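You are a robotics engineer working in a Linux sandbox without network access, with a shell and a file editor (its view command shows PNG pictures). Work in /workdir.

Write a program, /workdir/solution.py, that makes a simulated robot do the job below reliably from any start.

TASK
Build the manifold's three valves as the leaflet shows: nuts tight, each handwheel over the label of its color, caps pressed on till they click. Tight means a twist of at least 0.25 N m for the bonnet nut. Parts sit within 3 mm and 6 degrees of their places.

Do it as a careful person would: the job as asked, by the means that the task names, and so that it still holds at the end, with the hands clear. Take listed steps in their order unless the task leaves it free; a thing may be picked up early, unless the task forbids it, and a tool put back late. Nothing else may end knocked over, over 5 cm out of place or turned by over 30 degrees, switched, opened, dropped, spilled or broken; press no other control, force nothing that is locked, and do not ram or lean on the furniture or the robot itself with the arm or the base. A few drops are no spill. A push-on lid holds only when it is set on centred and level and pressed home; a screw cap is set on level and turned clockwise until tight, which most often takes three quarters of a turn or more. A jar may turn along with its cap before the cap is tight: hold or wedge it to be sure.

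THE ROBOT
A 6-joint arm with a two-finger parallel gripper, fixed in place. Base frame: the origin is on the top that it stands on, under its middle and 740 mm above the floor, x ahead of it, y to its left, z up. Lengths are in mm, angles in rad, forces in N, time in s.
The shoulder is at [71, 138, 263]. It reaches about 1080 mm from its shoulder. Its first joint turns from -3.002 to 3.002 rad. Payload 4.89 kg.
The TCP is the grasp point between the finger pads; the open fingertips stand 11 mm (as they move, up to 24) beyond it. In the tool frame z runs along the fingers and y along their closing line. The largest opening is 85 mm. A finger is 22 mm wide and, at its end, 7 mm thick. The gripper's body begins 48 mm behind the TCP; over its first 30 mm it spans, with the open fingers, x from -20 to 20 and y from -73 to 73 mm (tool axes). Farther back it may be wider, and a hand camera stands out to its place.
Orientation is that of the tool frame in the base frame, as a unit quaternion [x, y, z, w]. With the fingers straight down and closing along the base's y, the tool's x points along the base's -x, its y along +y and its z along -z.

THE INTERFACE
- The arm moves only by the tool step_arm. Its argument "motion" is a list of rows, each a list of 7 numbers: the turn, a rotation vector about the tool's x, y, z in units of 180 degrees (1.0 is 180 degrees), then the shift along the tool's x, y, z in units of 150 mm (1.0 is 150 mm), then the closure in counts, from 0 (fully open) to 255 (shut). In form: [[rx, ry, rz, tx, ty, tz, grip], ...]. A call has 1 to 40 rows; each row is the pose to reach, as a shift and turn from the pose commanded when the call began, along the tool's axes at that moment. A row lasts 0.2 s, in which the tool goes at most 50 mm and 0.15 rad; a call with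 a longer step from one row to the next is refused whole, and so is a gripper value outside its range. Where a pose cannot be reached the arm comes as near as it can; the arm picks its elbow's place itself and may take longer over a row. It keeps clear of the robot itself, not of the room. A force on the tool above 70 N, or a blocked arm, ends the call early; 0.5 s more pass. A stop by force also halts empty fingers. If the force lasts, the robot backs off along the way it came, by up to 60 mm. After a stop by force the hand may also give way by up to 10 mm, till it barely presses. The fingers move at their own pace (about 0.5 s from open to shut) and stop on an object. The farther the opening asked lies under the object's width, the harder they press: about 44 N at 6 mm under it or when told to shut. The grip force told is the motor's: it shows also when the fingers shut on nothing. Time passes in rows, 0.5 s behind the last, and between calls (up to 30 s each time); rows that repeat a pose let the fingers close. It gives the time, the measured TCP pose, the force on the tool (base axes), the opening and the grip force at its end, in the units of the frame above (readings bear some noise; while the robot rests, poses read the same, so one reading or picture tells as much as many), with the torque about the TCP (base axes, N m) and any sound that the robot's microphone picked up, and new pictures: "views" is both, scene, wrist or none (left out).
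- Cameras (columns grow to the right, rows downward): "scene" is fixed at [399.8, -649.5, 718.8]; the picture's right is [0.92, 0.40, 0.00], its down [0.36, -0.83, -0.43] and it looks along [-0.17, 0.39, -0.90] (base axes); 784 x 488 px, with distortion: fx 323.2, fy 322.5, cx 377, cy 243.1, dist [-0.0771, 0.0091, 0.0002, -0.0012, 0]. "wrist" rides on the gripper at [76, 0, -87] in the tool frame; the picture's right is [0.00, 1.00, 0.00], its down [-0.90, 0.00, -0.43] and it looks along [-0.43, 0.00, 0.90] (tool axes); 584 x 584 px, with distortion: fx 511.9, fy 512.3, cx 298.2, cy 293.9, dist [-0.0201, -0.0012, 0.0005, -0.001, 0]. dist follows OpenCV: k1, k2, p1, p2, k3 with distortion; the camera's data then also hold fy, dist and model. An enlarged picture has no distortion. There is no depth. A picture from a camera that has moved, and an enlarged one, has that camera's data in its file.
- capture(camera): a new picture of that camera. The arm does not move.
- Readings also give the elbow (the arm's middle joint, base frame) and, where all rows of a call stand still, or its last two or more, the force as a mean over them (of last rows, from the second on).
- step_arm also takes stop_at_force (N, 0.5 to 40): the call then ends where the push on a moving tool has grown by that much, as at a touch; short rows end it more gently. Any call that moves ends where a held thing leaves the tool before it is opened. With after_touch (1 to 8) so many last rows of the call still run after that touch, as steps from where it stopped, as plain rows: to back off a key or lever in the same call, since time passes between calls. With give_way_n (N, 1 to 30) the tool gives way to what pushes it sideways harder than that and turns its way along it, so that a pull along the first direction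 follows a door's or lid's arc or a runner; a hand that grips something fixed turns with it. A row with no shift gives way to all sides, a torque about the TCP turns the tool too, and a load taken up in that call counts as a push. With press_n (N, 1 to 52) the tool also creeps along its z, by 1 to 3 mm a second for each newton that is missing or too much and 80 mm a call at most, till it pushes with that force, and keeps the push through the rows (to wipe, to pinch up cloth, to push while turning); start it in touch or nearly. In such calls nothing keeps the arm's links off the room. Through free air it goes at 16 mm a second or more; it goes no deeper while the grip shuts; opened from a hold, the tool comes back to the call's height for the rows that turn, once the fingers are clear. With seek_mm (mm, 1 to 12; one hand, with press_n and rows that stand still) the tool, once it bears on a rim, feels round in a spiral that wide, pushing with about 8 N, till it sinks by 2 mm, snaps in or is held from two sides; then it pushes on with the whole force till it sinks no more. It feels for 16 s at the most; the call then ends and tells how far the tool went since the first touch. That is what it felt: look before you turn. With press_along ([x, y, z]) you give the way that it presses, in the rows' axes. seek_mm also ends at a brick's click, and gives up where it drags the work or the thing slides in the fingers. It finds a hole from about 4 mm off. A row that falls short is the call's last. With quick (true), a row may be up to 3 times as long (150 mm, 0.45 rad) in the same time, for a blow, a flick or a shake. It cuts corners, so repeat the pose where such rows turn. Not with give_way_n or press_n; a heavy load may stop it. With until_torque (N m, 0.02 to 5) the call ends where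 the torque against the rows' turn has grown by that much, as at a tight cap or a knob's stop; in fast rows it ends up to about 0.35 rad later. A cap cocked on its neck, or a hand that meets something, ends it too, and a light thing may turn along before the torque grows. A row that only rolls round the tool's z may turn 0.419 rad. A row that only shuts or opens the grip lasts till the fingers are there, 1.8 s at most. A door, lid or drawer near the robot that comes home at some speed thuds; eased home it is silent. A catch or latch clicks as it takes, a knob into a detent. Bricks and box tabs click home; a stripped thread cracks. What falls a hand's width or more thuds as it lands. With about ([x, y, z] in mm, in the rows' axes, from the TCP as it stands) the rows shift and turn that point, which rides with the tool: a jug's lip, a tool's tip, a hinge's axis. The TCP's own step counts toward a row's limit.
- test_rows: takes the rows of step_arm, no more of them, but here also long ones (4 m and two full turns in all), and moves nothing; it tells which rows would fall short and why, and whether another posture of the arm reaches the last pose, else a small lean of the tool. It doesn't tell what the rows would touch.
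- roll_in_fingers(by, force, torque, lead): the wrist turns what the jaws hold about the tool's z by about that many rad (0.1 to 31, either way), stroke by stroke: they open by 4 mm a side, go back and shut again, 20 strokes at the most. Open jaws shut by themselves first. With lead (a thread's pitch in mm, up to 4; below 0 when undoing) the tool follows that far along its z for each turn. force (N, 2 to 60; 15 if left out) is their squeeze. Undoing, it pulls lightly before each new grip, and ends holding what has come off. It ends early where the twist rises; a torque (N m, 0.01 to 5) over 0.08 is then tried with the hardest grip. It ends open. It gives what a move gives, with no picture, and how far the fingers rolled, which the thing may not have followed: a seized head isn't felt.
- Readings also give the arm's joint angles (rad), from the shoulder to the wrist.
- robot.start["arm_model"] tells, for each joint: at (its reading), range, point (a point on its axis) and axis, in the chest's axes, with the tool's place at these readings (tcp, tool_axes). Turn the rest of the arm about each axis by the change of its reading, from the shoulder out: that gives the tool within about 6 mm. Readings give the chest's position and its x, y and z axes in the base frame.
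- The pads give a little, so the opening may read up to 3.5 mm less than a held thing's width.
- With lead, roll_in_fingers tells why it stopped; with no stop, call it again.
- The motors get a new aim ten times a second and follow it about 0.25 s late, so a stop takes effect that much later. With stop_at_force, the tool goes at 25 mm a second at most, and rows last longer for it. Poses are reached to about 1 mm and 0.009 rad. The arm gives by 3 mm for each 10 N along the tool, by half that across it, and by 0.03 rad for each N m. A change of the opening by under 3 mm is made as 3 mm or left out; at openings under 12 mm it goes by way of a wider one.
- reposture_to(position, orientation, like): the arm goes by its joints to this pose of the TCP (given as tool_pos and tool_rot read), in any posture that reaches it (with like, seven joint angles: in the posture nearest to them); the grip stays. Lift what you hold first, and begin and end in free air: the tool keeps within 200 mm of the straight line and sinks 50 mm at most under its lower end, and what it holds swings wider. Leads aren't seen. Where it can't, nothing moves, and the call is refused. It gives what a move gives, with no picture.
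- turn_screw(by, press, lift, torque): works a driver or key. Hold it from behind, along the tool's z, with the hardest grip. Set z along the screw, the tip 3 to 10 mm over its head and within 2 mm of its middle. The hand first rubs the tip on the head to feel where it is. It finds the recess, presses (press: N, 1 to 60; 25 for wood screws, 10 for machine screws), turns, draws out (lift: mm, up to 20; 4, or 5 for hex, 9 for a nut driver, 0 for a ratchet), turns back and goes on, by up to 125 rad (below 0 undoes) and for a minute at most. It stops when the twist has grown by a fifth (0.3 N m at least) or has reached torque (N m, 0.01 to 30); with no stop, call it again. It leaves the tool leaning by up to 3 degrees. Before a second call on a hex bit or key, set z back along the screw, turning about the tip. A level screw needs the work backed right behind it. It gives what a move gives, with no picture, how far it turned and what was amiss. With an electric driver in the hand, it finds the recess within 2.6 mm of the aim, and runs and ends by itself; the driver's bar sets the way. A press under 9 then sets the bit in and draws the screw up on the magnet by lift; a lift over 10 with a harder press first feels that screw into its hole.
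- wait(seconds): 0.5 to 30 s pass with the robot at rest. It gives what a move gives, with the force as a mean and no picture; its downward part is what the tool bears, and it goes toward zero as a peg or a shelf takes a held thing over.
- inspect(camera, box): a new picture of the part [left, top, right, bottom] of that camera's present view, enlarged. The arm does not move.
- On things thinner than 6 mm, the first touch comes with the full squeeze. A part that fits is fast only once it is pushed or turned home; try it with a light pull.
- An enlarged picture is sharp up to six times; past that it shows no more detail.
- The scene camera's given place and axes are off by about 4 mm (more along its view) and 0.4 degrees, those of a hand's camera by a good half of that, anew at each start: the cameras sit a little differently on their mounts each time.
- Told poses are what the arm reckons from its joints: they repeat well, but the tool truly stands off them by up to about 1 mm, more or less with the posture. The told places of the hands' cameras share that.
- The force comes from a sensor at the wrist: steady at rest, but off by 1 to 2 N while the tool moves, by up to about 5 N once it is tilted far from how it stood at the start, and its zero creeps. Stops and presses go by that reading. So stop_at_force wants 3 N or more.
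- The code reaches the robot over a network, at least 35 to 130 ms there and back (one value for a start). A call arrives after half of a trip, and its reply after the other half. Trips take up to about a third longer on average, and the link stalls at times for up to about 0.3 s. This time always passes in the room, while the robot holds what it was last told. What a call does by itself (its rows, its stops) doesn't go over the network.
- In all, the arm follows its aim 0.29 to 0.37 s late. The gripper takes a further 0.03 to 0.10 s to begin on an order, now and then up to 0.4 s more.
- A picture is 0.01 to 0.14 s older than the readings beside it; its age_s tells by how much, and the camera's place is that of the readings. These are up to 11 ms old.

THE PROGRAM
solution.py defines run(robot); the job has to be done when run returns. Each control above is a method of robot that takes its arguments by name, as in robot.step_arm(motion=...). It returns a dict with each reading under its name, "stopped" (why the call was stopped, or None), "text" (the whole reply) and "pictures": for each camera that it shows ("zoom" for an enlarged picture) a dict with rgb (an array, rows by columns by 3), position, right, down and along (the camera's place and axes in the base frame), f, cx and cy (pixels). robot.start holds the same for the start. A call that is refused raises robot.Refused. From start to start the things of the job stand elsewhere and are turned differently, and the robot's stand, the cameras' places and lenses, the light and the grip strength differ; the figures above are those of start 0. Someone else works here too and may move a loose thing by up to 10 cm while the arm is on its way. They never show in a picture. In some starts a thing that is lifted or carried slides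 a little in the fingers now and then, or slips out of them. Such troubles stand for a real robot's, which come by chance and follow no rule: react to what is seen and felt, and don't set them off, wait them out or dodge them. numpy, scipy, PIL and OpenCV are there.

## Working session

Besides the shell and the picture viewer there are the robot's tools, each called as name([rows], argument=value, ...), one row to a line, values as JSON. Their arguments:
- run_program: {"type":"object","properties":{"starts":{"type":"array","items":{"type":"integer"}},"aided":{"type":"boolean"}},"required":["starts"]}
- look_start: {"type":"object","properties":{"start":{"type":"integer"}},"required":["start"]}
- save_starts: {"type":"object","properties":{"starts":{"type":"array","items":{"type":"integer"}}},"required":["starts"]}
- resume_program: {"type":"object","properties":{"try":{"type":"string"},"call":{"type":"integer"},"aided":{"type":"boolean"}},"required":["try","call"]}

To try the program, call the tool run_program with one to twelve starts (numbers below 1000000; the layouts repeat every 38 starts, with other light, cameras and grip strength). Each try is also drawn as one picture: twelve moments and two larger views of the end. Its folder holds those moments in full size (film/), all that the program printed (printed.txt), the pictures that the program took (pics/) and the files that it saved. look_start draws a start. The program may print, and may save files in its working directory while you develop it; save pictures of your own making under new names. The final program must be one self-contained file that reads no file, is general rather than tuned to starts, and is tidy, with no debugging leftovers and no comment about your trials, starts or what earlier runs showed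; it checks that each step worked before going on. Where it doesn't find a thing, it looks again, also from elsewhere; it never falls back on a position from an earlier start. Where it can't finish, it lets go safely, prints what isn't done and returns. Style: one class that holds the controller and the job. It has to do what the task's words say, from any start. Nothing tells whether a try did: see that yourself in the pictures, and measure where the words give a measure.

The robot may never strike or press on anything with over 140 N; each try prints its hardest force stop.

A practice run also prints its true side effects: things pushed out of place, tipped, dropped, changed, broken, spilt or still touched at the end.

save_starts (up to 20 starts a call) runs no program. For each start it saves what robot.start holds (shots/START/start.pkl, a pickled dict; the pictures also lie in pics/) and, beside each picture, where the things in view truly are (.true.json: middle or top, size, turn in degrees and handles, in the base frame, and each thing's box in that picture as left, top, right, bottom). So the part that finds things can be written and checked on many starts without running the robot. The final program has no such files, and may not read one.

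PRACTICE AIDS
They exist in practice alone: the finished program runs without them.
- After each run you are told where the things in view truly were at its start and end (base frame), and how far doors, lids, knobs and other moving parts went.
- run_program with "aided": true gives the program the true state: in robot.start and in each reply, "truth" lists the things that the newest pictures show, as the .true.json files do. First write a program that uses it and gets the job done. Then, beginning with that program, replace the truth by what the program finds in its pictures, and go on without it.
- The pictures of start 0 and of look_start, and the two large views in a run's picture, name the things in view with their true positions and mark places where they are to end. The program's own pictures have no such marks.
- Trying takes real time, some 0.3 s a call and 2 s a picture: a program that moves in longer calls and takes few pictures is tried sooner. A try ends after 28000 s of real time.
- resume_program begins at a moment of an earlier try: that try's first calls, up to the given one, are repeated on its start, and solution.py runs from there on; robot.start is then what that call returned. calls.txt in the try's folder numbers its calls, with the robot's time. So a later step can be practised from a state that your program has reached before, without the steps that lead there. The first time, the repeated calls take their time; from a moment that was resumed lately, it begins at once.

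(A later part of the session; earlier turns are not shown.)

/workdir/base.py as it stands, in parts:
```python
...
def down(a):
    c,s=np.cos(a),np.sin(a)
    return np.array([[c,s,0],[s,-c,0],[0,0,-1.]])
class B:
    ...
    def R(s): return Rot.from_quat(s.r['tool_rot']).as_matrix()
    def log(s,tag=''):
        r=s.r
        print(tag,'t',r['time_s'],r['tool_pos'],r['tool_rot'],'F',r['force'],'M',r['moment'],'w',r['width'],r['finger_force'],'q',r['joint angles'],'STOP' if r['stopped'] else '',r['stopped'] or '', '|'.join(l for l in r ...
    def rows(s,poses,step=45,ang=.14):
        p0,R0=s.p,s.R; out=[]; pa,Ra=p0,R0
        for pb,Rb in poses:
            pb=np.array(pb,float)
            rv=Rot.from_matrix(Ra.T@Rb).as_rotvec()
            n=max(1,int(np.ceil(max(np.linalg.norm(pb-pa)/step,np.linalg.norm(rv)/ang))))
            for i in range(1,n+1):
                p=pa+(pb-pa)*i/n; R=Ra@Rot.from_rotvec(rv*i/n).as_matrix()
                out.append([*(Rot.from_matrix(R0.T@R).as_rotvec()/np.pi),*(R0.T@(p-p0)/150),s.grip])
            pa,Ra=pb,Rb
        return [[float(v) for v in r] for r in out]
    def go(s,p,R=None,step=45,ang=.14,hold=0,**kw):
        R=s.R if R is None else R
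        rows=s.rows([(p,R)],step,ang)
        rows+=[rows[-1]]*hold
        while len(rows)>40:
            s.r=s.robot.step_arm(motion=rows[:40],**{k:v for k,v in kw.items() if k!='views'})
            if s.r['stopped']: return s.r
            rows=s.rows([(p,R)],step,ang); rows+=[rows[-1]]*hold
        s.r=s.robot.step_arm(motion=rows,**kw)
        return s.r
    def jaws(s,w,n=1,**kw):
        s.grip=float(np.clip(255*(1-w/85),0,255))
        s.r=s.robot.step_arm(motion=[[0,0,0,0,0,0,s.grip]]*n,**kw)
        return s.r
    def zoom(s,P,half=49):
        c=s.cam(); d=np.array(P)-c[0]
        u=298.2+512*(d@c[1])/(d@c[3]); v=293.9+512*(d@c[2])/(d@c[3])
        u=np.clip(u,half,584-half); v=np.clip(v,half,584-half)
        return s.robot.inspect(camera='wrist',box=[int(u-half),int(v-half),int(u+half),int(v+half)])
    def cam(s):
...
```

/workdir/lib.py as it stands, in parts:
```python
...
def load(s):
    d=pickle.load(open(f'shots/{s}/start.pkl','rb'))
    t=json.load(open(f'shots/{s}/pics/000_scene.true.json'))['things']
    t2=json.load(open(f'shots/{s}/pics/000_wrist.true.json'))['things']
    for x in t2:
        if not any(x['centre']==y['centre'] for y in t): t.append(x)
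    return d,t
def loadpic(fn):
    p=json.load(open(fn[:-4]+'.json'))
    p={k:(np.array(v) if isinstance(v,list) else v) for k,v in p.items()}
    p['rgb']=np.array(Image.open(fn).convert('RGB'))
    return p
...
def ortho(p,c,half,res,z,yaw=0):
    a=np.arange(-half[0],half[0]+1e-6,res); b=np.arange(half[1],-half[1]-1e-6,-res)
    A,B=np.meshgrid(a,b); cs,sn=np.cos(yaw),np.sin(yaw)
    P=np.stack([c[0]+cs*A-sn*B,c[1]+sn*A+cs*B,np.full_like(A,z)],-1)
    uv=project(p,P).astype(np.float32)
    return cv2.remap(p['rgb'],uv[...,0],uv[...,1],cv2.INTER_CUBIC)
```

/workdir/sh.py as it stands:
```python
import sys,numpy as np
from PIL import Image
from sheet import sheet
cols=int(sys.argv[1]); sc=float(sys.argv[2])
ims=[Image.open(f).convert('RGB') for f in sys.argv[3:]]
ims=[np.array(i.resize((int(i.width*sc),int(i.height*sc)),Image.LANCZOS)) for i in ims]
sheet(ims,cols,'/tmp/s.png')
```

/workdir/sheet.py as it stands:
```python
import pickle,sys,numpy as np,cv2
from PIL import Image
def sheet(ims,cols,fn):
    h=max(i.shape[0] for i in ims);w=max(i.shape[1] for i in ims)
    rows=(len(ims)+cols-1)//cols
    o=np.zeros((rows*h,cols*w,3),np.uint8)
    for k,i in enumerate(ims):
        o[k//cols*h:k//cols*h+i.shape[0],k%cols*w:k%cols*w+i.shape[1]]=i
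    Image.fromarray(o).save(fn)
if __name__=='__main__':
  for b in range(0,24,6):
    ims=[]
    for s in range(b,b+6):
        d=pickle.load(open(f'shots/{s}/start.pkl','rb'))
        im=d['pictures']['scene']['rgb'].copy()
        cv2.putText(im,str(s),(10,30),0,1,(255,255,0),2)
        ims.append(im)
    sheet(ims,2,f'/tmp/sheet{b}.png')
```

View /tmp/s.png

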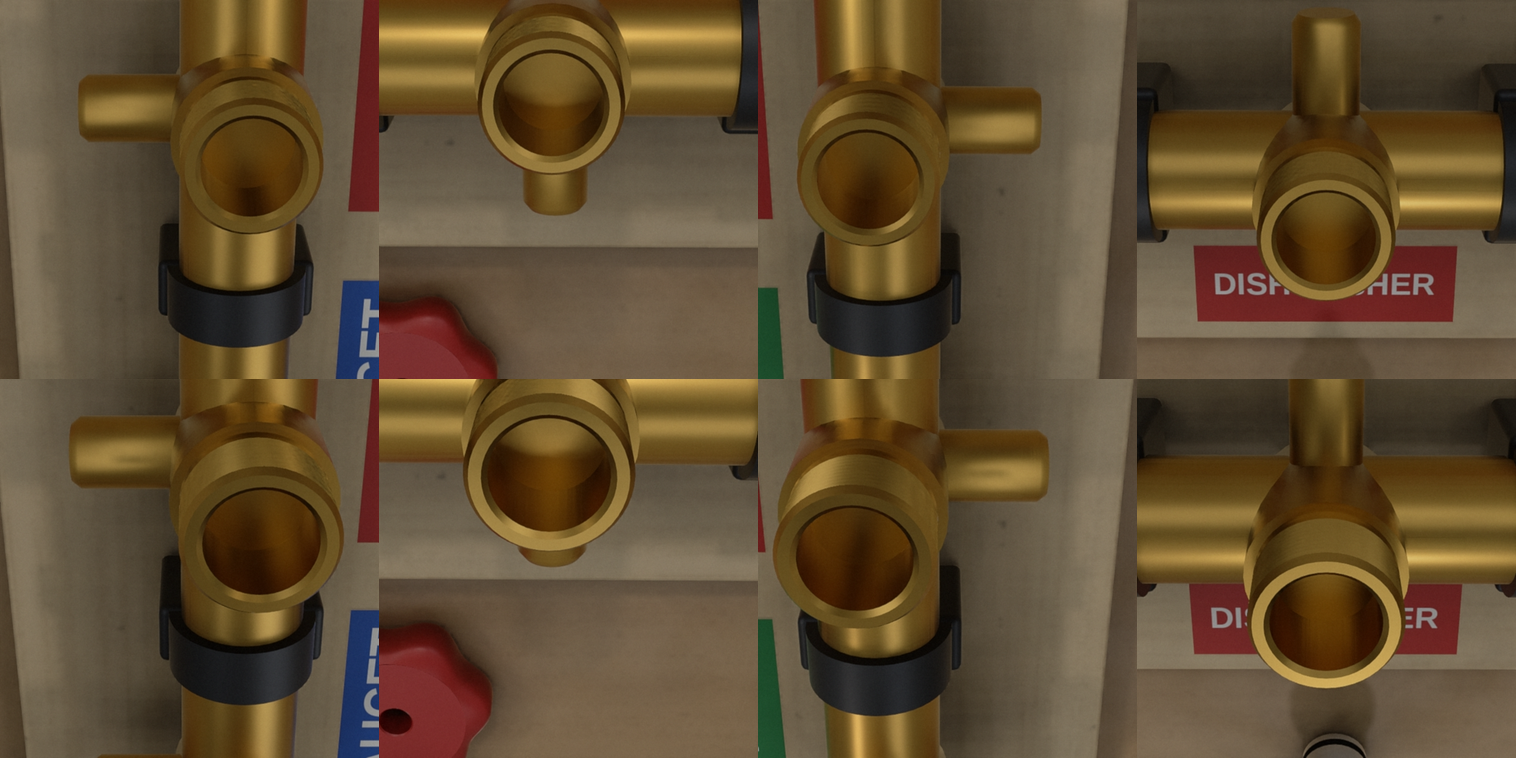

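```bash
cd /workdir; cat > cal.py <<'E'
from lib import *
import glob
from scipy.optimize import least_squares
from scipy.spatial.transform import Rotation as Rot
from scipy.ndimage import map_coordinates, gaussian_filter
from sheet import sheet
fs=sorted(glob.glob('runs/007_start13/pics/*zoom.png'))
ims=[];obs=[]
for f in fs:
    p=loadpic(f); res=.1
    c=np.array([193,-623.]); z=80
    im=ortho(p,c,(32,32),res,z); L=np.log(im.astype(float).mean(2)+5); L=gaussian_filter(L,1.5)
    gy,gx=np.gradient(L)
    best=None
    th=np.linspace(0,2*np.pi,90,endpoint=False)
    acc=np.zeros(L.shape,np.float32)
    for r in np.arange(11.5,12.6,.2):
      a=np.zeros(L.shape,np.float32)
      for t in th:
        g=np.clip(gx*np.cos(t)+gy*np.sin(t),-.02,.02).astype(np.float32)
        a+=cv2.warpAffine(g,np.float32([[1,0,-r/res*np.cos(t)],[0,1,-r/res*np.sin(t)]]),L.shape[::-1])
      acc=np.maximum(acc,a)
    y,x=np.unravel_index(acc.argmax(),acc.shape)
    rr=np.arange(8,19,.05); th=np.linspace(0,2*np.pi,360,endpoint=False)
    pol=cv2.remap(im,(x+rr[:,None]/res*np.cos(th)).astype(np.float32),(y+rr[:,None]/res*np.sin(th)).astype(np.float32),1)
    print(f,c[0]-32+x*res,c[1]+32-y*res,acc.max())
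    ims.append(np.clip(pol*1.5,0,255).astype(np.uint8))
sheet(ims,4,'/tmp/s.png')
E
python3 cal.py
```

```text
runs/007_start13/pics/057_zoom.png 192.6 -620.0 1.0814359
runs/007_start13/pics/060_zoom.png 195.6 -617.1 1.5896758
runs/007_start13/pics/064_zoom.png 198.5 -620.0 1.0776671
runs/007_start13/pics/068_zoom.png 195.4 -622.5 1.7999989
runs/007_start13/pics/072_zoom.png 193.2 -620.5 0.8973968
runs/007_start13/pics/076_zoom.png 195.4 -617.3 1.56006
runs/007_start13/pics/079_zoom.png 200.5 -620.9 1.0430394
runs/007_start13/pics/083_zoom.png 196.0 -621.9 1.7999989
```

View /tmp/s.png

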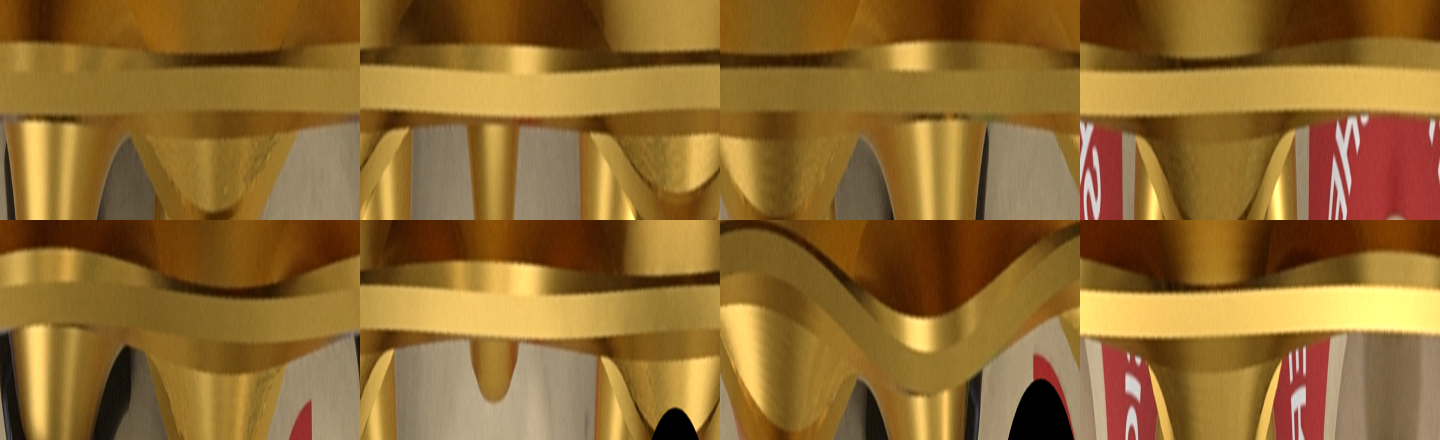

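```bash
cd /workdir; python3 - <<'E'
s=open('base.py').read()
i=s.index("    def log(");j=s.index("    def rows(")
s=s[:i]+'''    def log(s,tag=''):
        r=s.r
        skip=('time_s','tool_pos','tool_rot','force','moment','width','finger_force','joint angles','elbow','chest position','chest axes',"joints allow a turn about the tool's z of",'mean force')
        print(tag,'t',r['time_s'],r['tool_pos'],'F',r['force'],'M',r['moment'],'w',r['width'],r['finger_force'],'|'.join(l for l in r['text'].split('\\n') if l.split(':')[0] not in skip)[:260])
'''+s[j:]
open('base.py','w').write(s)
E
cat > probe.py <<'E'
def run(robot):
    b=B(robot)
    a=np.radians(135); N=np.array([195.6,-619.9])
    def pick(P,z,w,a1=135):
        b.go([*b.p[:2],190]); b.go([*P,190],down(np.radians(a1+90))); b.jaws(w+16)
        b.go([*P,z+30]); b.go([*P,z],step=10,hold=1); b.jaws(w-7); b.log('grip1'); b.jaws(w+14)
        b.go([*P,z+25]); b.go([*P,z+25],down(np.radians(a1)));b.go([*P,z],step=10,hold=1); b.jaws(w-7,2); b.log('grip2')
        b.zoom(b.p+[0,0,-15],130)
        b.go([*P,190]); b.go([*N,190],down(a),hold=1); b.zoom(b.p+[0,0,-15],130); b.log('carried')
    def stepdown(z0,z1,f=6):
        b.go([*N,z0],down(a),hold=1); b.log('above')
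        b.go([*N,z1],down(a),step=2,stop_at_force=f); b.log('touch')
    def press(f,n=8):
        b.r=robot.step_arm(motion=[[0,0,0,0,0,0,b.grip]]*n,press_n=f); b.log('press %d'%f)
    def leave(w):
        b.jaws(w+14); b.log('open'); b.go([*N,170],views='wrist',hold=1); b.zoom([*N,105],110)
        print([ (t['name'],t['centre'],t['tilt']) for t in b.r['truth'] if np.hypot(*(np.array(t['centre'][:2])-N))<20])
    pick([265,-544],48,16)
    stepdown(135,105); press(10); press(25); press(40); leave(16)
    pick([449,-774],26,39)
    stepdown(160,90); press(8)
    b.r=robot.roll_in_fingers(by=25,force=20,torque=0.45,lead=1.5); b.log('roll'); print(b.r['text'])
    leave(39)
E
cat base.py probe.py > solution.py
```

```text
(no output)
```

run_program(starts=[13], aided=true)

```text
start 13: the program ran to its end; ended at 140 s after 45 calls; force stops 0; side effects: none; picture: runs/008_start13/film.png
truly, at the start (base frame, mm): valve cartridge middle [265.0, -544.0, 32.0], turned 88.0 degrees; chrome cover middle [371.0, -603.0, 11.0], turned -110.0 degrees; blue handwheel middle [-223.0, -582.0, 8.0], turned 66.0 degrees; valve cartridge middle [263.0, -931.0, 32.0], turned 78.0 degrees; chrome cover middle [-27.0, -390.0, 11.0], turned -46.0 degrees; red handwheel middle [86.0, -662.0, 8.0], turned 19.0 degrees; valve cartridge middle [403.0, -472.0, 32.0], turned 92.0 degrees; chrome cover middle [-30.0, -510.0, 11.0], turned -114.0 degrees; green handwheel middle [154.0, -381.0, 8.0], turned -2.0 degrees; bonnet nut middle [368.0, -888.0, 8.0], turned -116.0 degrees; stem cap middle [451.0, -514.0, 8.0], turned -3.0 degrees; bonnet nut middle [184.0, -784.0, 8.0], turned -164.0 degrees; stem cap middle [9.0, -598.0, 8.0], turned -58.0 degrees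; bonnet nut middle [449.0, -774.0, 8.0], turned 69.0 degrees; stem cap middle [455.0, -632.0, 8.0], turned -117.0 degrees
truly, at the end (base frame, mm): valve cartridge middle [194.0, -619.0, 98.0], turned 87.0 degrees; blue handwheel middle [-223.0, -582.0, 8.0], turned 66.0 degrees; valve cartridge middle [263.0, -931.0, 32.0], turned 78.0 degrees; chrome cover middle [-27.0, -390.0, 11.0], turned -46.0 degrees; red handwheel middle [86.0, -662.0, 8.0], turned 19.0 degrees; chrome cover middle [-30.0, -510.0, 11.0], turned -114.0 degrees; bonnet nut middle [368.0, -888.0, 8.0], turned -116.0 degrees; bonnet nut middle [184.0, -784.0, 8.0], turned -164.0 degrees; stem cap middle [9.0, -598.0, 8.0], turned -58.0 degrees; bonnet nut middle [194.0, -619.0, 84.0], turned 50.0 degrees; cartridge holder middle [318.0, -799.0, 9.0], turned 135.0 degrees; leaflet middle [4.0, -809.0, 133.0], turned 135.0 degrees
2, 0.4] M [-0.01, 0.05, 0.0] w 16.0 25.4 
grip2 t 17.7 [264.3, -544.1, 48.3] F [0.5, 0.0, 0.2] M [-0.02, 0.08, 0.01] w 16.0 25.6 
carried t 20.9 [195.9, -620.5, 189.9] F [0.6, 0.6, -0.5] M [-0.09, 0.09, -0.01] w 16.0 26.3 
above t 22.2 [194.8, -619.7, 134.4] F [0.3, -0.1, 0.1] M [0.01, 0.03, 0.02] w 16.0 25.6 
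touch t 23.9 [195.5, -619.7, 130.1] F [0.1, 1.2, 0.2] M [-0.04, 0.07, 0.0] w 16.0 25.9 stopped in row 5: the force on the tool changed by as much as was asked; the commanded pose now lies on the row's line, as far along as the tool got
press 10 t 26.1 [195.7, -619.8, 124.6] F [-0.2, 3.2, 9.2] M [0.09, 0.03, 0.01] w 16.0 26.1 
press 25 t 28.4 [195.6, -619.5, 112.4] F [-0.6, 8.6, 23.1] M [0.16, 0.0, 0.02] w 16.0 25.7 
press 40 t 30.7 [195.2, -619.4, 112.1] F [-3.5, 15.0, 40.4] M [0.41, 0.01, 0.04] w 16.0 26.0 
open t 32.2 [195.4, -619.4, 111.0] F [0.3, 0.4, -0.1] M [-0.07, 0.04, 0.0] w 29.4 0.1 
[('valve cartridge', [194.0, -619.0, 98.0], 0)]
grip1 t 42.8 [448.8, -773.9, 27.0] F [-0.1, 0.4, 0.4] M [-0.04, 0.01, 0.01] w 38.7 28.5 
grip2 t 50.6 [448.7, -774.3, 26.5] F [0.4, 0.3, 0.3] M [-0.08, 0.06, 0.0] w 38.7 26.1 
carried t 54.4 [195.3, -620.4, 191.4] F [0.2, 0.4, -1.1] M [-0.05, 0.03, -0.02] w 38.7 26.8 
above t 55.6 [195.9, -619.4, 160.2] F [0.3, 0.2, -0.3] M [-0.04, 0.05, 0.01] w 38.7 26.2 
touch t 62.1 [196.1, -619.5, 107.6] F [0.2, 0.2, 1.0] M [-0.08, 0.04, 0.0] w 37.8 22.5 stopped in row 30: the force on the tool changed by as much as was asked; the commanded pose now lies on the row's line, as far along as the tool got
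press 8 t 64.4 [196.0, -619.5, 107.6] F [-0.1, 2.7, 8.0] M [-0.02, 0.02, -0.01] w 37.8 22.9 
roll t 137.2 [195.1, -618.7, 102.7] F [-0.3, 0.4, -0.1] M [-0.06, -0.04, 0.0] w 57.3 0.0 fingers rolled: 18.256|strokes: 8|stopped: the twist at the wrist rose to the torque asked for
time_s: 137.2
tool_pos: [195.1, -618.7, 102.7]
tool_rot: [0.999, 0.045, 0.004, -0.001]
force: [-0.3, 0.4, -0.1]
mean force: [-0.23, 0.22, -0.3]
moment: [-0.06, -0.04, 0.0]
width: 57.3
finger_force: 0.0
joint angles: [-1.573, 0.588, 0.0, 1.747, 2.334, 1.562, 1.478]
elbow: [67.0, -235.8, 616.1]
chest position: [0.0, -0.1, 262.8]
chest axes: [[1.0, 0.0, 0.0], [0.0, 1.0, 0.0], [0.0, 0.0, 1.0]]
fingers rolled: 18.256
strokes: 8
stopped: the twist at the wrist rose to the torque asked for
open t 138.7 [195.1, -618.7, 102.6] F [0.0, 0.4, -0.2] M [-0.07, 0.01, 0.0] w 53.1 0.1 
[('valve cartridge', [194.0, -619.0, 98.0], 0), ('bonnet nut', [194.0, -619.0, 84.0], 0)]
```

```bash
cd /workdir; python3 sh.py 3 0.8 $(ls runs/008_start13/pics/*zoom.png); tail -5 runs/008_start13/calls.txt | cut -c1-200
cat > probe.py <<'E'
def run(robot):
    b=B(robot)
    a=np.radians(135); N=np.array([195.0,-619.2])
    b.grip=80
    def pick(P,z,w,a1=135,d=90):
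        b.go([*b.p[:2],190]); b.go([*P,190],down(np.radians(a1+d))); b.jaws(w+16)
        b.go([*P,z+30]); b.go([*P,z],step=10,hold=1); b.jaws(w-7); b.log('grip1'); b.jaws(w+14)
        b.go([*P,z+25]); b.go([*P,z+25],down(np.radians(a1)));b.go([*P,z],step=10,hold=1); b.jaws(w-7,2); b.log('grip2')
        b.zoom(b.p+[0,0,-15],130)
        b.go([*P,190]); b.go([*N,190],down(a),hold=1); b.zoom(b.p+[0,0,-15],130); b.log('carried')
    def stepdown(z0,z1,f=6):
        b.go([*N,z0],down(a),hold=1); b.log('above')
        b.go([*N,z1],down(a),step=2,stop_at_force=f); b.log('touch')
    def press(f,n=8):
        b.r=robot.step_arm(motion=[[0,0,0,0,0,0,b.grip]]*n,press_n=f); b.log('press %d'%f)
    def leave(w):
        b.jaws(w+14); b.log('open'); b.go([*N,170],views='wrist',hold=1); b.zoom([*N,115],130)
        print([ (t['name'],t['centre'],t['tilt'],t['yaw']) for t in b.r['truth'] if np.hypot(*(np.array(t['centre'][:2])-N))<20])
    pick([371,-603],27,49)
    stepdown(160,90); press(10); press(20); leave(49)
    pick([154,-381],24,50,118,60)
    stepdown(160,120); press(10); press(20); press(30); leave(53)
    pick([451,-514],26.5,18)
    stepdown(160,130); press(10); press(20); press(30);press(45); leave(18)
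E
cat base.py probe.py > solution.py
```

```text
41 64.4 s step_arm
42 137.2 s roll_in_fingers
43 138.7 s step_arm
44 139.9 s step_arm
45 140.0 s inspect
```

View /tmp/s.png

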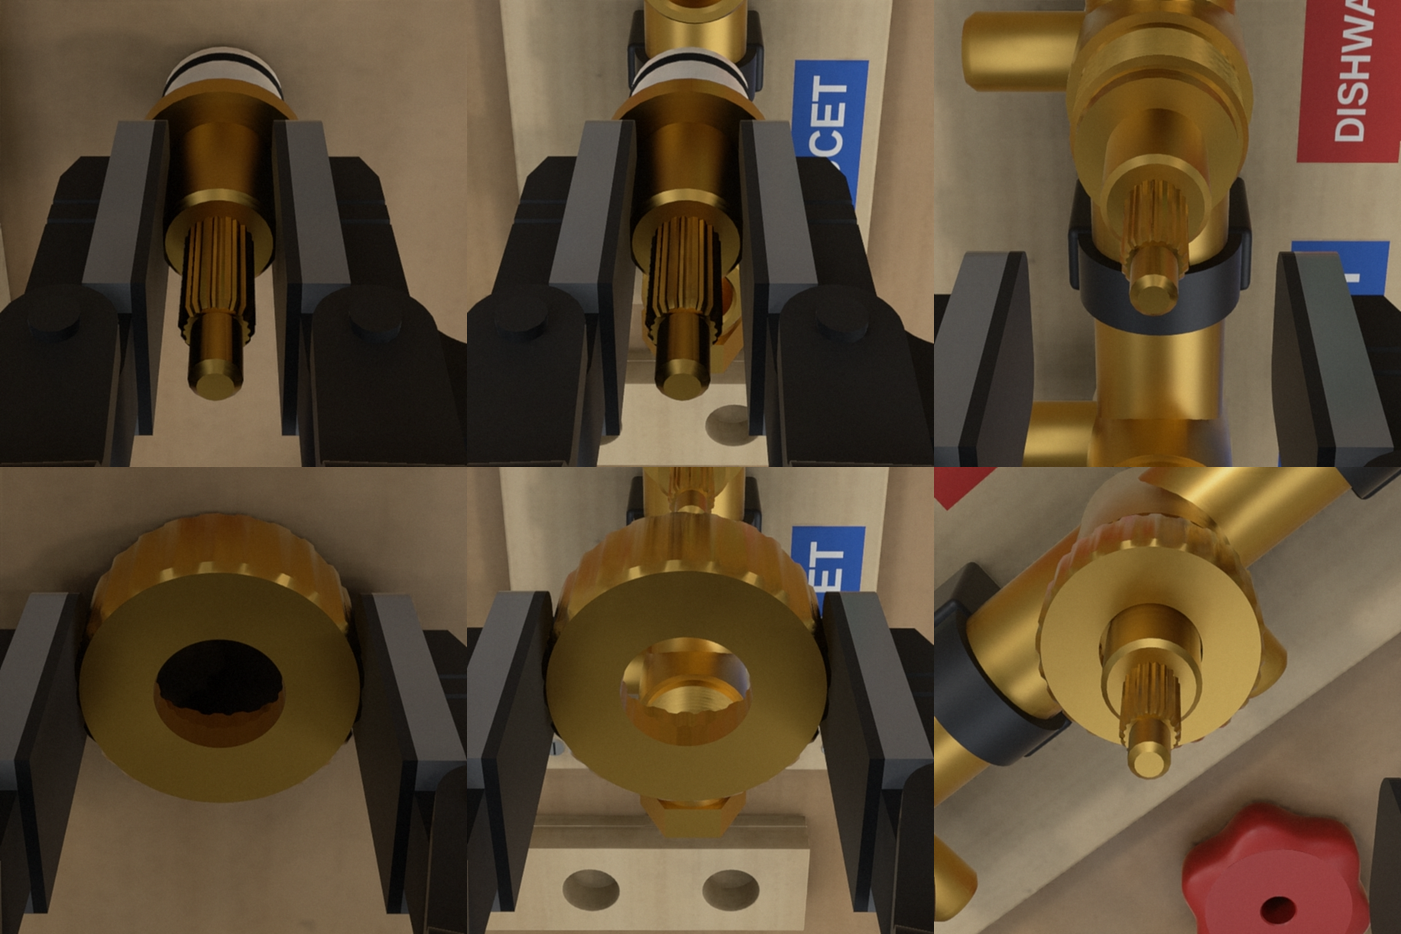

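resume_program(try="008_start13", call=44, aided=true)

```text
start 13: the program did not end by itself; ended at 29402 s after 26951 calls; force stops 1, the hardest at 106 N; side effects: valve wheel2 is still touched; picture: runs/009_start13/film.png
truly, at the start (base frame, mm): valve cartridge middle [265.0, -544.0, 32.0], turned 88.0 degrees; chrome cover middle [371.0, -603.0, 11.0], turned -110.0 degrees; blue handwheel middle [-223.0, -582.0, 8.0], turned 66.0 degrees; valve cartridge middle [263.0, -931.0, 32.0], turned 78.0 degrees; chrome cover middle [-27.0, -390.0, 11.0], turned -46.0 degrees; red handwheel middle [86.0, -662.0, 8.0], turned 19.0 degrees; valve cartridge middle [403.0, -472.0, 32.0], turned 92.0 degrees; chrome cover middle [-30.0, -510.0, 11.0], turned -114.0 degrees; green handwheel middle [154.0, -381.0, 8.0], turned -2.0 degrees; bonnet nut middle [368.0, -888.0, 8.0], turned -116.0 degrees; stem cap middle [451.0, -514.0, 8.0], turned -3.0 degrees; bonnet nut middle [184.0, -784.0, 8.0], turned -164.0 degrees; stem cap middle [9.0, -598.0, 8.0], turned -58.0 degrees; bonnet nut middle [449.0, -774.0, 8.0], turned 69.0 degrees; stem cap middle [455.0, -632.0, 8.0], turned -117.0 degrees
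truly, at the end (base frame, mm): valve cartridge middle [194.0, -619.0, 98.0], turned 87.0 degrees; chrome cover middle [371.0, -603.0, 11.0], turned -110.0 degrees; blue handwheel middle [-223.0, -582.0, 8.0], turned 66.0 degrees; valve cartridge middle [263.0, -931.0, 32.0], turned 78.0 degrees; chrome cover middle [-27.0, -390.0, 11.0], turned -46.0 degrees; red handwheel middle [86.0, -662.0, 8.0], turned 19.0 degrees; valve cartridge middle [403.0, -472.0, 32.0], turned 92.0 degrees; chrome cover middle [-30.0, -510.0, 11.0], turned -114.0 degrees; green handwheel middle [146.0, -390.0, 167.0], turned 3.0 degrees; bonnet nut middle [368.0, -888.0, 8.0], turned -116.0 degrees; stem cap middle [451.0, -514.0, 8.0], turned -3.0 degrees; bonnet nut middle [184.0, -784.0, 8.0], turned -164.0 degrees; stem cap middle [9.0, -598.0, 8.0], turned -58.0 degrees; bonnet nut middle [194.0, -619.0, 84.0], turned 51.0 degrees; stem cap middle [455.0, -632.0, 8.0], turned -117.0 degrees; flat filter screen middle [-159.0, -315.0, 11.0], turned 147.0 degrees
grip1 t 149.0 [321.9, -608.1, 130.8] F [-0.1, 0.0, -0.2] M [-0.02, -0.01, 0.01] w 41.9 0.1 
grip2 t 154.6 [340.8, -606.5, 86.8] F [0.0, 0.5, -0.4] M [-0.08, 0.01, 0.02] w 41.9 0.1 
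carried t 156.8 [350.8, -605.6, 132.8] F [0.2, 0.2, -0.2] M [-0.04, 0.03, -0.01] w 41.9 0.1 out of reach, approached as far as the arm can: row 1 (row 1: joint 6 at its end (1 is at the shoulder); short by 7.0 mm and 0.122 rad)
above t 157.8 [350.0, -605.3, 132.9] F [-0.1, 0.2, -0.5] M [-0.04, -0.02, -0.01] w 41.9 0.0 out of reach, approached as far as the arm can: row 1 (row 1: joint 6 at its end (1 is at the shoulder); short by 7.0 mm and 0.122 rad)
touch t 189.8 [265.7, -614.7, 123.6] F [0.2, 0.4, 0.3] M [-0.05, 0.05, 0.01] w 41.9 0.1 out of reach, approached as far as the arm can: row 1 (row 1: joint 6 at its end (1 is at the shoulder); short by 1.0 mm and 0.052 rad)
press 10 t 192.1 [269.9, -614.0, 94.5] F [0.2, 0.4, 0.7] M [-0.07, 0.05, 0.0] w 41.9 0.0 
press 20 t 193.8 [274.1, -612.6, 73.0] F [6.0, 2.0, 4.8] M [-0.13, 0.68, -0.08] w 41.9 0.1 out of reach, approached as far as the arm can: row 5 (row 5: joint 6 at its end (1 is at the shoulder); short by 0.0 mm and 0.0 rad)
open t 194.9 [280.5, -611.6, 71.2] F [24.4, 1.6, 0.6] M [-0.05, 0.51, -0.09] w 60.5 0.1 
[('valve cartridge', [194.0, -619.0, 98.0], 0, 87.0), ('bonnet nut', [194.0, -619.0, 84.0], 0, 51.0)]
grip1 t 204.3 [153.7, -381.7, 26.4] F [-1.9, 0.2, 6.6] M [-0.05, 0.11, -0.01] w 53.8 38.6 stops so far: 1, the hardest at 106 N
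grip2 t 210.7 [152.5, -381.1, 26.1] F [-0.8, 1.4, 8.0] M [0.05, 0.23, -0.03] w 54.1 39.5 stops so far: 1, the hardest at 106 N
carried t 213.2 [153.6, -380.9, 188.0] F [0.3, 0.3, -0.4] M [-0.05, 0.04, -0.03] w 54.1 39.8 out of reach, approached as far as the arm can: row 1 (row 1: joint 6 at its end (1 is at the shoulder); short by 15.0 mm and 0.14 rad)|stops so far: 1, the hardest at 106 N
above t 214.1 [153.0, -382.0, 187.9] F [0.6, 0.5, -0.1] M [-0.08, 0.08, -0.03] w 54.1 39.9 out of reach, approached as far as the arm can: row 1 (row 1: joint 6 at its end (1 is at the shoulder); short by 15.0 mm and 0.14 rad)|stops so far: 1, the hardest at 106 N
```

```bash
cd /workdir; du -sh runs; python3 - <<'E'
s=open('base.py').read()
i=s.index("    def go(");j=s.index("    def jaws(")
s=s[:i]+'''    def go(s,p,R=None,step=45,ang=.14,hold=0,**kw):
        R=s.R if R is None else R
        rv=Rot.from_matrix(s.R.T@R).as_rotvec()
        poses=[(p,R)]
        if abs(s.r['joint angles'][6]+rv[2])>3.0 and abs(rv[2])>.1:
            d=rv[2]-np.sign(rv[2])*2*np.pi
            poses=[((s.p+p)/2,s.R@Rot.from_rotvec([0,0,d/2]).as_matrix()),(p,R)]
        rows=s.rows(poses,step,ang)
        rows+=[rows[-1]]*hold
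        if len(rows)>40:
            s.r=s.robot.step_arm(motion=rows[:25],**{k:v for k,v in kw.items() if k!='views'})
            assert 'out of reach' not in s.r['text'], s.r['text']
            if s.r['stopped']: return s.r
            s.n=getattr(s,'n',0)+1; assert s.n<100
            return s.go(p,R,step,ang,hold,**kw)
        s.r=s.robot.step_arm(motion=rows,**kw)
        assert 'out of reach' not in s.r['text'], s.r['text']
        return s.r
'''+s[j:]
open('base.py','w').write(s)
E
cat base.py probe.py > solution.py
```

```text
58M	runs
```

```bash
cd /workdir; cat >> base.py <<'E'
import time
class Guard:
    def __init__(s,robot,calls=300,secs=600):
        s._r=robot; s._n=calls; s._t=time.time()+secs
    def __getattr__(s,k):
        v=getattr(s._r,k)
        if k in('start','Refused'): return v
        def f(**kw):
            s._n-=1
            if s._n<0 or time.time()>s._t: raise SystemExit('budget')
            return v(**kw)
        return f
E
sed -i 's/    b=B(robot)/    robot=Guard(robot,120,500); b=B(robot)/' probe.py; cat base.py probe.py > solution.py; head -4 probe.py
```

```text
def run(robot):
    robot=Guard(robot,120,500); b=B(robot)
    a=np.radians(135); N=np.array([195.0,-619.2])
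    b.grip=80
```

resume_program(try="008_start13", call=44, aided=true)

```text
start 13: the program ran to its end; ended at 248 s after 69 calls; force stops 0; side effects: none; picture: runs/010_start13/film.png
truly, at the start (base frame, mm): valve cartridge middle [265.0, -544.0, 32.0], turned 88.0 degrees; chrome cover middle [371.0, -603.0, 11.0], turned -110.0 degrees; blue handwheel middle [-223.0, -582.0, 8.0], turned 66.0 degrees; valve cartridge middle [263.0, -931.0, 32.0], turned 78.0 degrees; chrome cover middle [-27.0, -390.0, 11.0], turned -46.0 degrees; red handwheel middle [86.0, -662.0, 8.0], turned 19.0 degrees; valve cartridge middle [403.0, -472.0, 32.0], turned 92.0 degrees; chrome cover middle [-30.0, -510.0, 11.0], turned -114.0 degrees; green handwheel middle [154.0, -381.0, 8.0], turned -2.0 degrees; bonnet nut middle [368.0, -888.0, 8.0], turned -116.0 degrees; stem cap middle [451.0, -514.0, 8.0], turned -3.0 degrees; bonnet nut middle [184.0, -784.0, 8.0], turned -164.0 degrees; stem cap middle [9.0, -598.0, 8.0], turned -58.0 degrees; bonnet nut middle [449.0, -774.0, 8.0], turned 69.0 degrees; stem cap middle [455.0, -632.0, 8.0], turned -117.0 degrees
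truly, at the end (base frame, mm): chrome cover middle [194.0, -619.0, 85.0], turned -120.0 degrees; blue handwheel middle [-223.0, -582.0, 8.0], turned 66.0 degrees; valve cartridge middle [263.0, -931.0, 32.0], turned 78.0 degrees; chrome cover middle [-27.0, -390.0, 11.0], turned -46.0 degrees; red handwheel middle [86.0, -662.0, 8.0], turned 19.0 degrees; green handwheel middle [194.0, -619.0, 114.0], turned 14.0 degrees; bonnet nut middle [368.0, -888.0, 8.0], turned -116.0 degrees; stem cap middle [194.0, -619.0, 130.0], turned -6.0 degrees; bonnet nut middle [184.0, -784.0, 8.0], turned -164.0 degrees; cartridge holder middle [318.0, -799.0, 9.0], turned 135.0 degrees; leaflet middle [4.0, -809.0, 133.0], turned 135.0 degrees
153.9, -381.6, 24.0] F [0.1, 0.3, 0.4] M [-0.08, 0.0, 0.01] w 52.8 38.4 
grip2 t 194.4 [154.4, -380.3, 24.3] F [0.0, 0.4, 0.3] M [-0.07, 0.02, 0.02] w 52.8 39.3 
carried t 198.1 [195.1, -618.6, 189.8] F [0.0, 0.5, -0.4] M [-0.08, 0.01, 0.01] w 52.8 39.4 
above t 199.2 [194.5, -619.5, 160.2] F [0.1, 0.5, -0.2] M [-0.08, 0.02, 0.01] w 52.8 39.6 
touch t 202.1 [194.4, -618.6, 143.8] F [-0.3, 1.2, -0.8] M [-0.07, 0.01, -0.01] w 52.8 39.0 stopped in row 11: the force on the tool changed by as much as was asked; the commanded pose now lies on the row's line, as far along as the tool got
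press 10 t 204.3 [194.4, -618.6, 129.9] F [-2.2, 8.7, 7.0] M [-0.04, -0.01, 0.01] w 52.8 39.2 
press 20 t 206.6 [194.5, -618.9, 129.4] F [-2.8, 9.7, 19.1] M [0.11, 0.05, 0.02] w 52.8 39.5 
press 30 t 208.9 [196.3, -620.6, 117.0] F [2.0, 7.5, 22.0] M [0.05, -0.06, 0.02] w 52.8 38.2 
open t 210.4 [196.3, -620.5, 116.9] F [-0.1, 0.3, -0.1] M [-0.05, -0.02, 0.01] w 67.2 0.1 
[('valve cartridge', [194.0, -619.0, 98.0], 0, 87.0), ('chrome cover', [194.0, -619.0, 85.0], 0, -120.0), ('green handwheel', [194.0, -619.0, 114.0], 0, 14.0), ('bonnet nut', [194.0, -619.0, 84.0], 0, 50.0)]
grip1 t 221.0 [450.4, -513.3, 26.7] F [0.2, 0.4, 0.0] M [-0.07, 0.03, 0.0] w 17.9 24.9 
grip2 t 228.8 [451.0, -514.4, 26.8] F [0.3, 0.3, 0.2] M [-0.05, 0.05, 0.0] w 17.9 26.2 
carried t 232.6 [195.2, -619.2, 189.7] F [0.3, 0.5, -0.3] M [-0.06, 0.07, -0.01] w 17.9 26.2 
above t 233.8 [194.8, -619.2, 160.2] F [-0.2, 0.4, -0.1] M [-0.07, -0.02, 0.02] w 17.9 26.1 
touch t 235.5 [195.3, -619.5, 154.7] F [2.4, -1.9, -0.6] M [-0.08, -0.07, 0.0] w 17.9 26.2 stopped in row 6: the force on the tool changed by as much as was asked; the commanded pose now lies on the row's line, as far along as the tool got
press 10 t 237.7 [195.1, -619.7, 149.9] F [3.0, 0.9, 8.9] M [-0.03, -0.01, 0.0] w 17.9 27.0 
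press 20 t 240.0 [195.5, -619.9, 145.1] F [2.6, 5.1, 20.5] M [0.09, -0.03, 0.01] w 17.9 26.8 heard: snap
press 30 t 242.3 [195.5, -620.0, 145.1] F [2.5, 7.5, 29.7] M [0.25, -0.03, 0.02] w 17.9 26.3 
press 45 t 244.6 [195.5, -620.0, 145.0] F [2.2, 12.3, 45.3] M [0.38, -0.02, 0.01] w 17.9 26.0 
open t 246.5 [195.6, -619.9, 145.0] F [0.1, 0.0, 0.0] M [0.0, 0.02, 0.0] w 32.0 0.1 
[('valve cartridge', [194.0, -619.0, 98.0], 0, 87.0), ('chrome cover', [194.0, -619.0, 85.0], 0, -120.0), ('green handwheel', [194.0, -619.0, 114.0], 0, 14.0), ('stem cap', [194.0, -619.0, 130.0], 0, -6.0), ('bonnet nut', [194.0, -619.0, 84.0], 0, 50.0)]
```

```bash
cd /workdir; head -12 runs/010_start13/printed.txt | cut -c1-220; python3 sh.py 3 0.8 $(ls runs/010_start13/pics/*zoom.png)
```

```text
grip1 t 152.7 [370.9, -602.9, 27.4] F [0.1, 0.5, 0.2] M [-0.07, 0.01, 0.02] w 48.3 23.1 
grip2 t 160.5 [371.7, -603.5, 27.4] F [-0.1, 0.3, -0.1] M [-0.06, -0.01, 0.0] w 48.3 26.1 
carried t 163.7 [195.2, -618.2, 189.7] F [0.1, 0.0, -0.8] M [-0.01, 0.01, 0.01] w 48.3 26.1 
above t 164.9 [194.7, -619.3, 160.0] F [-0.1, 0.4, -0.3] M [-0.06, -0.01, 0.02] w 48.3 25.6 
touch t 172.1 [195.1, -619.5, 101.3] F [-0.5, 0.4, 1.0] M [-0.05, -0.05, 0.01] w 48.3 25.6 stopped in row 33: the force on the tool changed by as much as was asked; the commanded pose now lies on the row's line, as far a
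press 10 t 174.4 [195.1, -619.5, 101.3] F [-0.5, 3.3, 9.6] M [-0.01, -0.01, 0.03] w 48.3 26.3 
press 20 t 176.7 [195.5, -620.1, 90.5] F [-0.6, 1.7, 13.7] M [-0.01, 0.03, -0.03] w 46.7 20.6 
open t 178.2 [195.5, -619.9, 90.4] F [0.1, 0.4, 0.1] M [-0.07, 0.01, 0.01] w 62.7 0.1 
[('valve cartridge', [194.0, -619.0, 98.0], 0, 87.0), ('chrome cover', [194.0, -619.0, 85.0], 0, -120.0), ('bonnet nut', [194.0, -619.0, 84.0], 0, 50.0)]
grip1 t 187.4 [153.9, -381.6, 24.0] F [0.1, 0.3, 0.4] M [-0.08, 0.0, 0.01] w 52.8 38.4 
grip2 t 194.4 [154.4, -380.3, 24.3] F [0.0, 0.4, 0.3] M [-0.07, 0.02, 0.02] w 52.8 39.3 
carried t 198.1 [195.1, -618.6, 189.8] F [0.0, 0.5, -0.4] M [-0.08, 0.01, 0.01] w 52.8 39.4 
```

View /tmp/s.png

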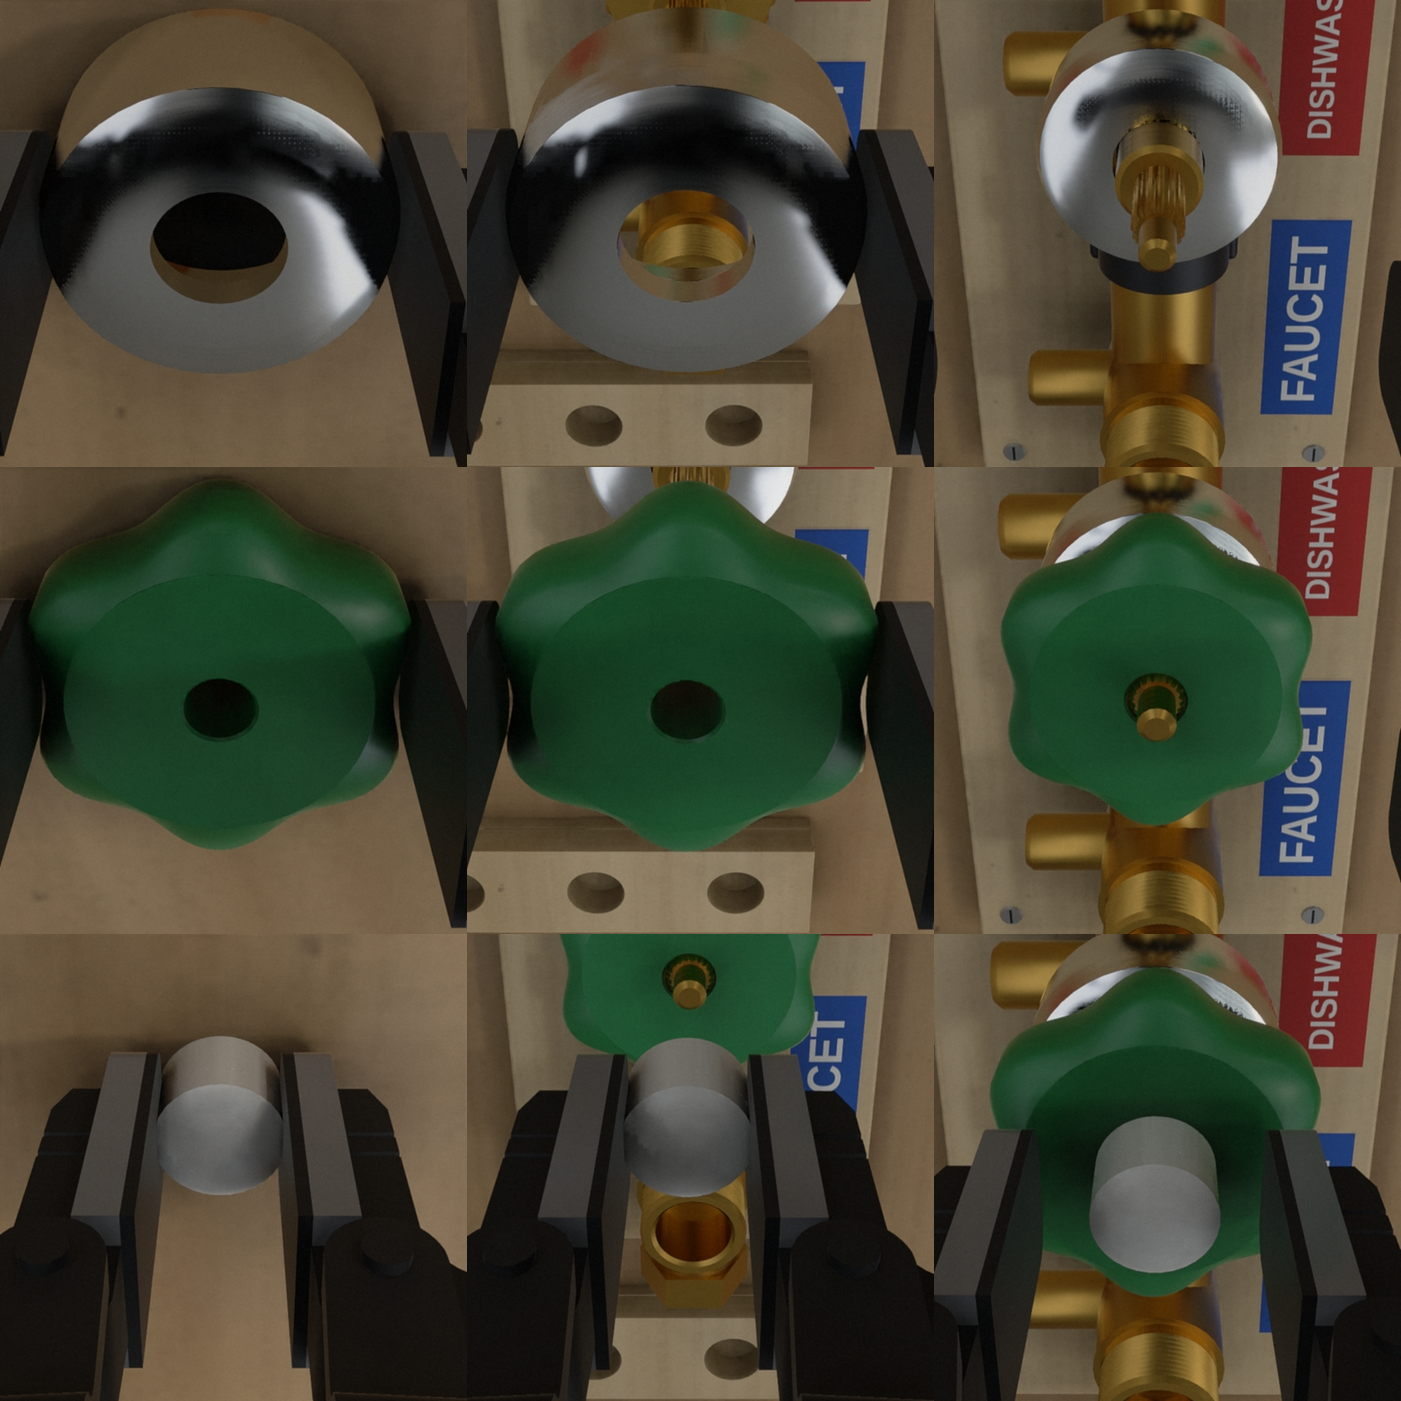

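```bash
cd /workdir; cat > lay2.py <<'E'
from lib import *
from sheet import sheet
res=pickle.load(open('lay.pkl','rb'))
ims=[]
for s in (0,5,12,13,20,21):
    d,t=load(s); r,yaw,e=res[s]; p=d['pictures']['scene']
    c=r[:2]+np.array([[np.cos(yaw),-np.sin(yaw)],[np.sin(yaw),np.cos(yaw)]])@[200,100]
    im=ortho(p,c,(700,400),2,0,yaw).copy()
    for x in range(-400,901,100): cv2.line(im,((x+500)//2,0),((x+500)//2,400),(0,255,255) if x==0 else (0,140,140),1); cv2.putText(im,str(x),((x+500)//2,395),0,.35,(255,255,0))
    for y in range(-200,501,100): cv2.line(im,(0,(500-y)//2),(700,(500-y)//2),(0,255,255) if y==0 else (0,140,140),1); cv2.putText(im,str(y),(0,(500-y)//2),0,.35,(255,255,0))
    cv2.putText(im,str(s),(30,30),0,1,(255,255,0),2)
    ims.append(im)
sheet(ims,2,'/tmp/s.png')
gaps=[]
for s in range(28):
    d,t=load(s); t=[x for x in t if x['name'][:3] not in('lea','car','fla')]
    for i,a in enumerate(t):
        for b in t[:i]:
            gaps.append((round(np.hypot(*(np.array(a['centre'])-b['centre'])[:2])-a['size'][0]/2-b['size'][0]/2),s,a['name'][:5],b['name'][:5]))
    rr=[(round(np.hypot(x['centre'][0]-60,x['centre'][1])),x['name'][:5],round(np.degrees(np.arctan2(x['centre'][1],x['centre'][0]-60)))) for x in t]
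    print(s,min(rr),max(rr),min(x[2] for x in rr),max(x[2] for x in rr),end=' | ' if s%2==0 else '\n')
print(sorted(gaps)[:12])
E
python3 lay2.py
```

```text
0 (337, 'chrom', -84) (896, 'valve', -72) -121 -60 | 1 (289, 'green', -69) (955, 'valve', -70) -120 -52
2 (336, 'red h', -86) (940, 'bonne', -73) -118 -54 | 3 (304, 'chrom', -90) (847, 'valve', -74) -127 -57
4 (308, 'chrom', -76) (842, 'stem ', -60) -123 -51 | 5 (298, 'stem ', -77) (968, 'bonne', -68) -117 -52
6 (309, 'stem ', -89) (934, 'valve', -82) -118 -57 | 7 (371, 'chrom', -88) (1001, 'bonne', -74) -108 -51
8 (388, 'stem ', -85) (993, 'bonne', -68) -116 -57 | 9 (307, 'green', -95) (918, 'bonne', -70) -124 -55
10 (363, 'green', 50) (1004, 'bonne', 68) 30 87 | 11 (327, 'chrom', -76) (924, 'bonne', -79) -126 -63
12 (397, 'blue ', -100) (953, 'bonne', -61) -112 -60 | 13 (392, 'green', -76) (953, 'valve', -78) -116 -53
14 (312, 'chrom', -24) (875, 'valve', -26) -81 -7 | 15 (268, 'green', -76) (917, 'bonne', -82) -121 -53
16 (286, 'stem ', -62) (852, 'valve', -36) -72 -5 | 17 (252, 'chrom', -84) (898, 'bonne', -65) -125 -54
18 (260, 'blue ', -88) (867, 'valve', -82) -128 -61 | 19 (242, 'blue ', -81) (812, 'valve', -79) -130 -51
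20 (301, 'green', -81) (881, 'valve', -65) -113 -53 | 21 (260, 'chrom', -100) (865, 'bonne', -73) -128 -59
22 (287, 'green', -65) (1005, 'valve', -76) -106 -52 | 23 (239, 'stem ', -39) (793, 'valve', -39) -72 -13
24 (292, 'chrom', -90) (955, 'bonne', -62) -118 -51 | 25 (352, 'green', -92) (926, 'bonne', -63) -123 -59
26 (144, 'chrom', -30) (704, 'bonne', -14) -87 3 | 27 (312, 'stem ', 62) (1020, 'valve', 74) 29 88
[(23, 10, 'bonne', 'valve'), (24, 0, 'stem ', 'chrom'), (26, 21, 'stem ', 'bonne'), (26, 21, 'stem ', 'valve'), (26, 24, 'chrom', 'blue '), (26, 25, 'bonne', 'bonne'), (26, 27, 'bonne', 'chrom'), (27, 3, 'bonne', 'stem '), (28, 0, 'bonne', 'bonne'), (28, 9, 'bonne', 'chrom'), (28, 19, 'stem ', 'bonne'), (29, 8, 'stem ', 'chrom')]
```

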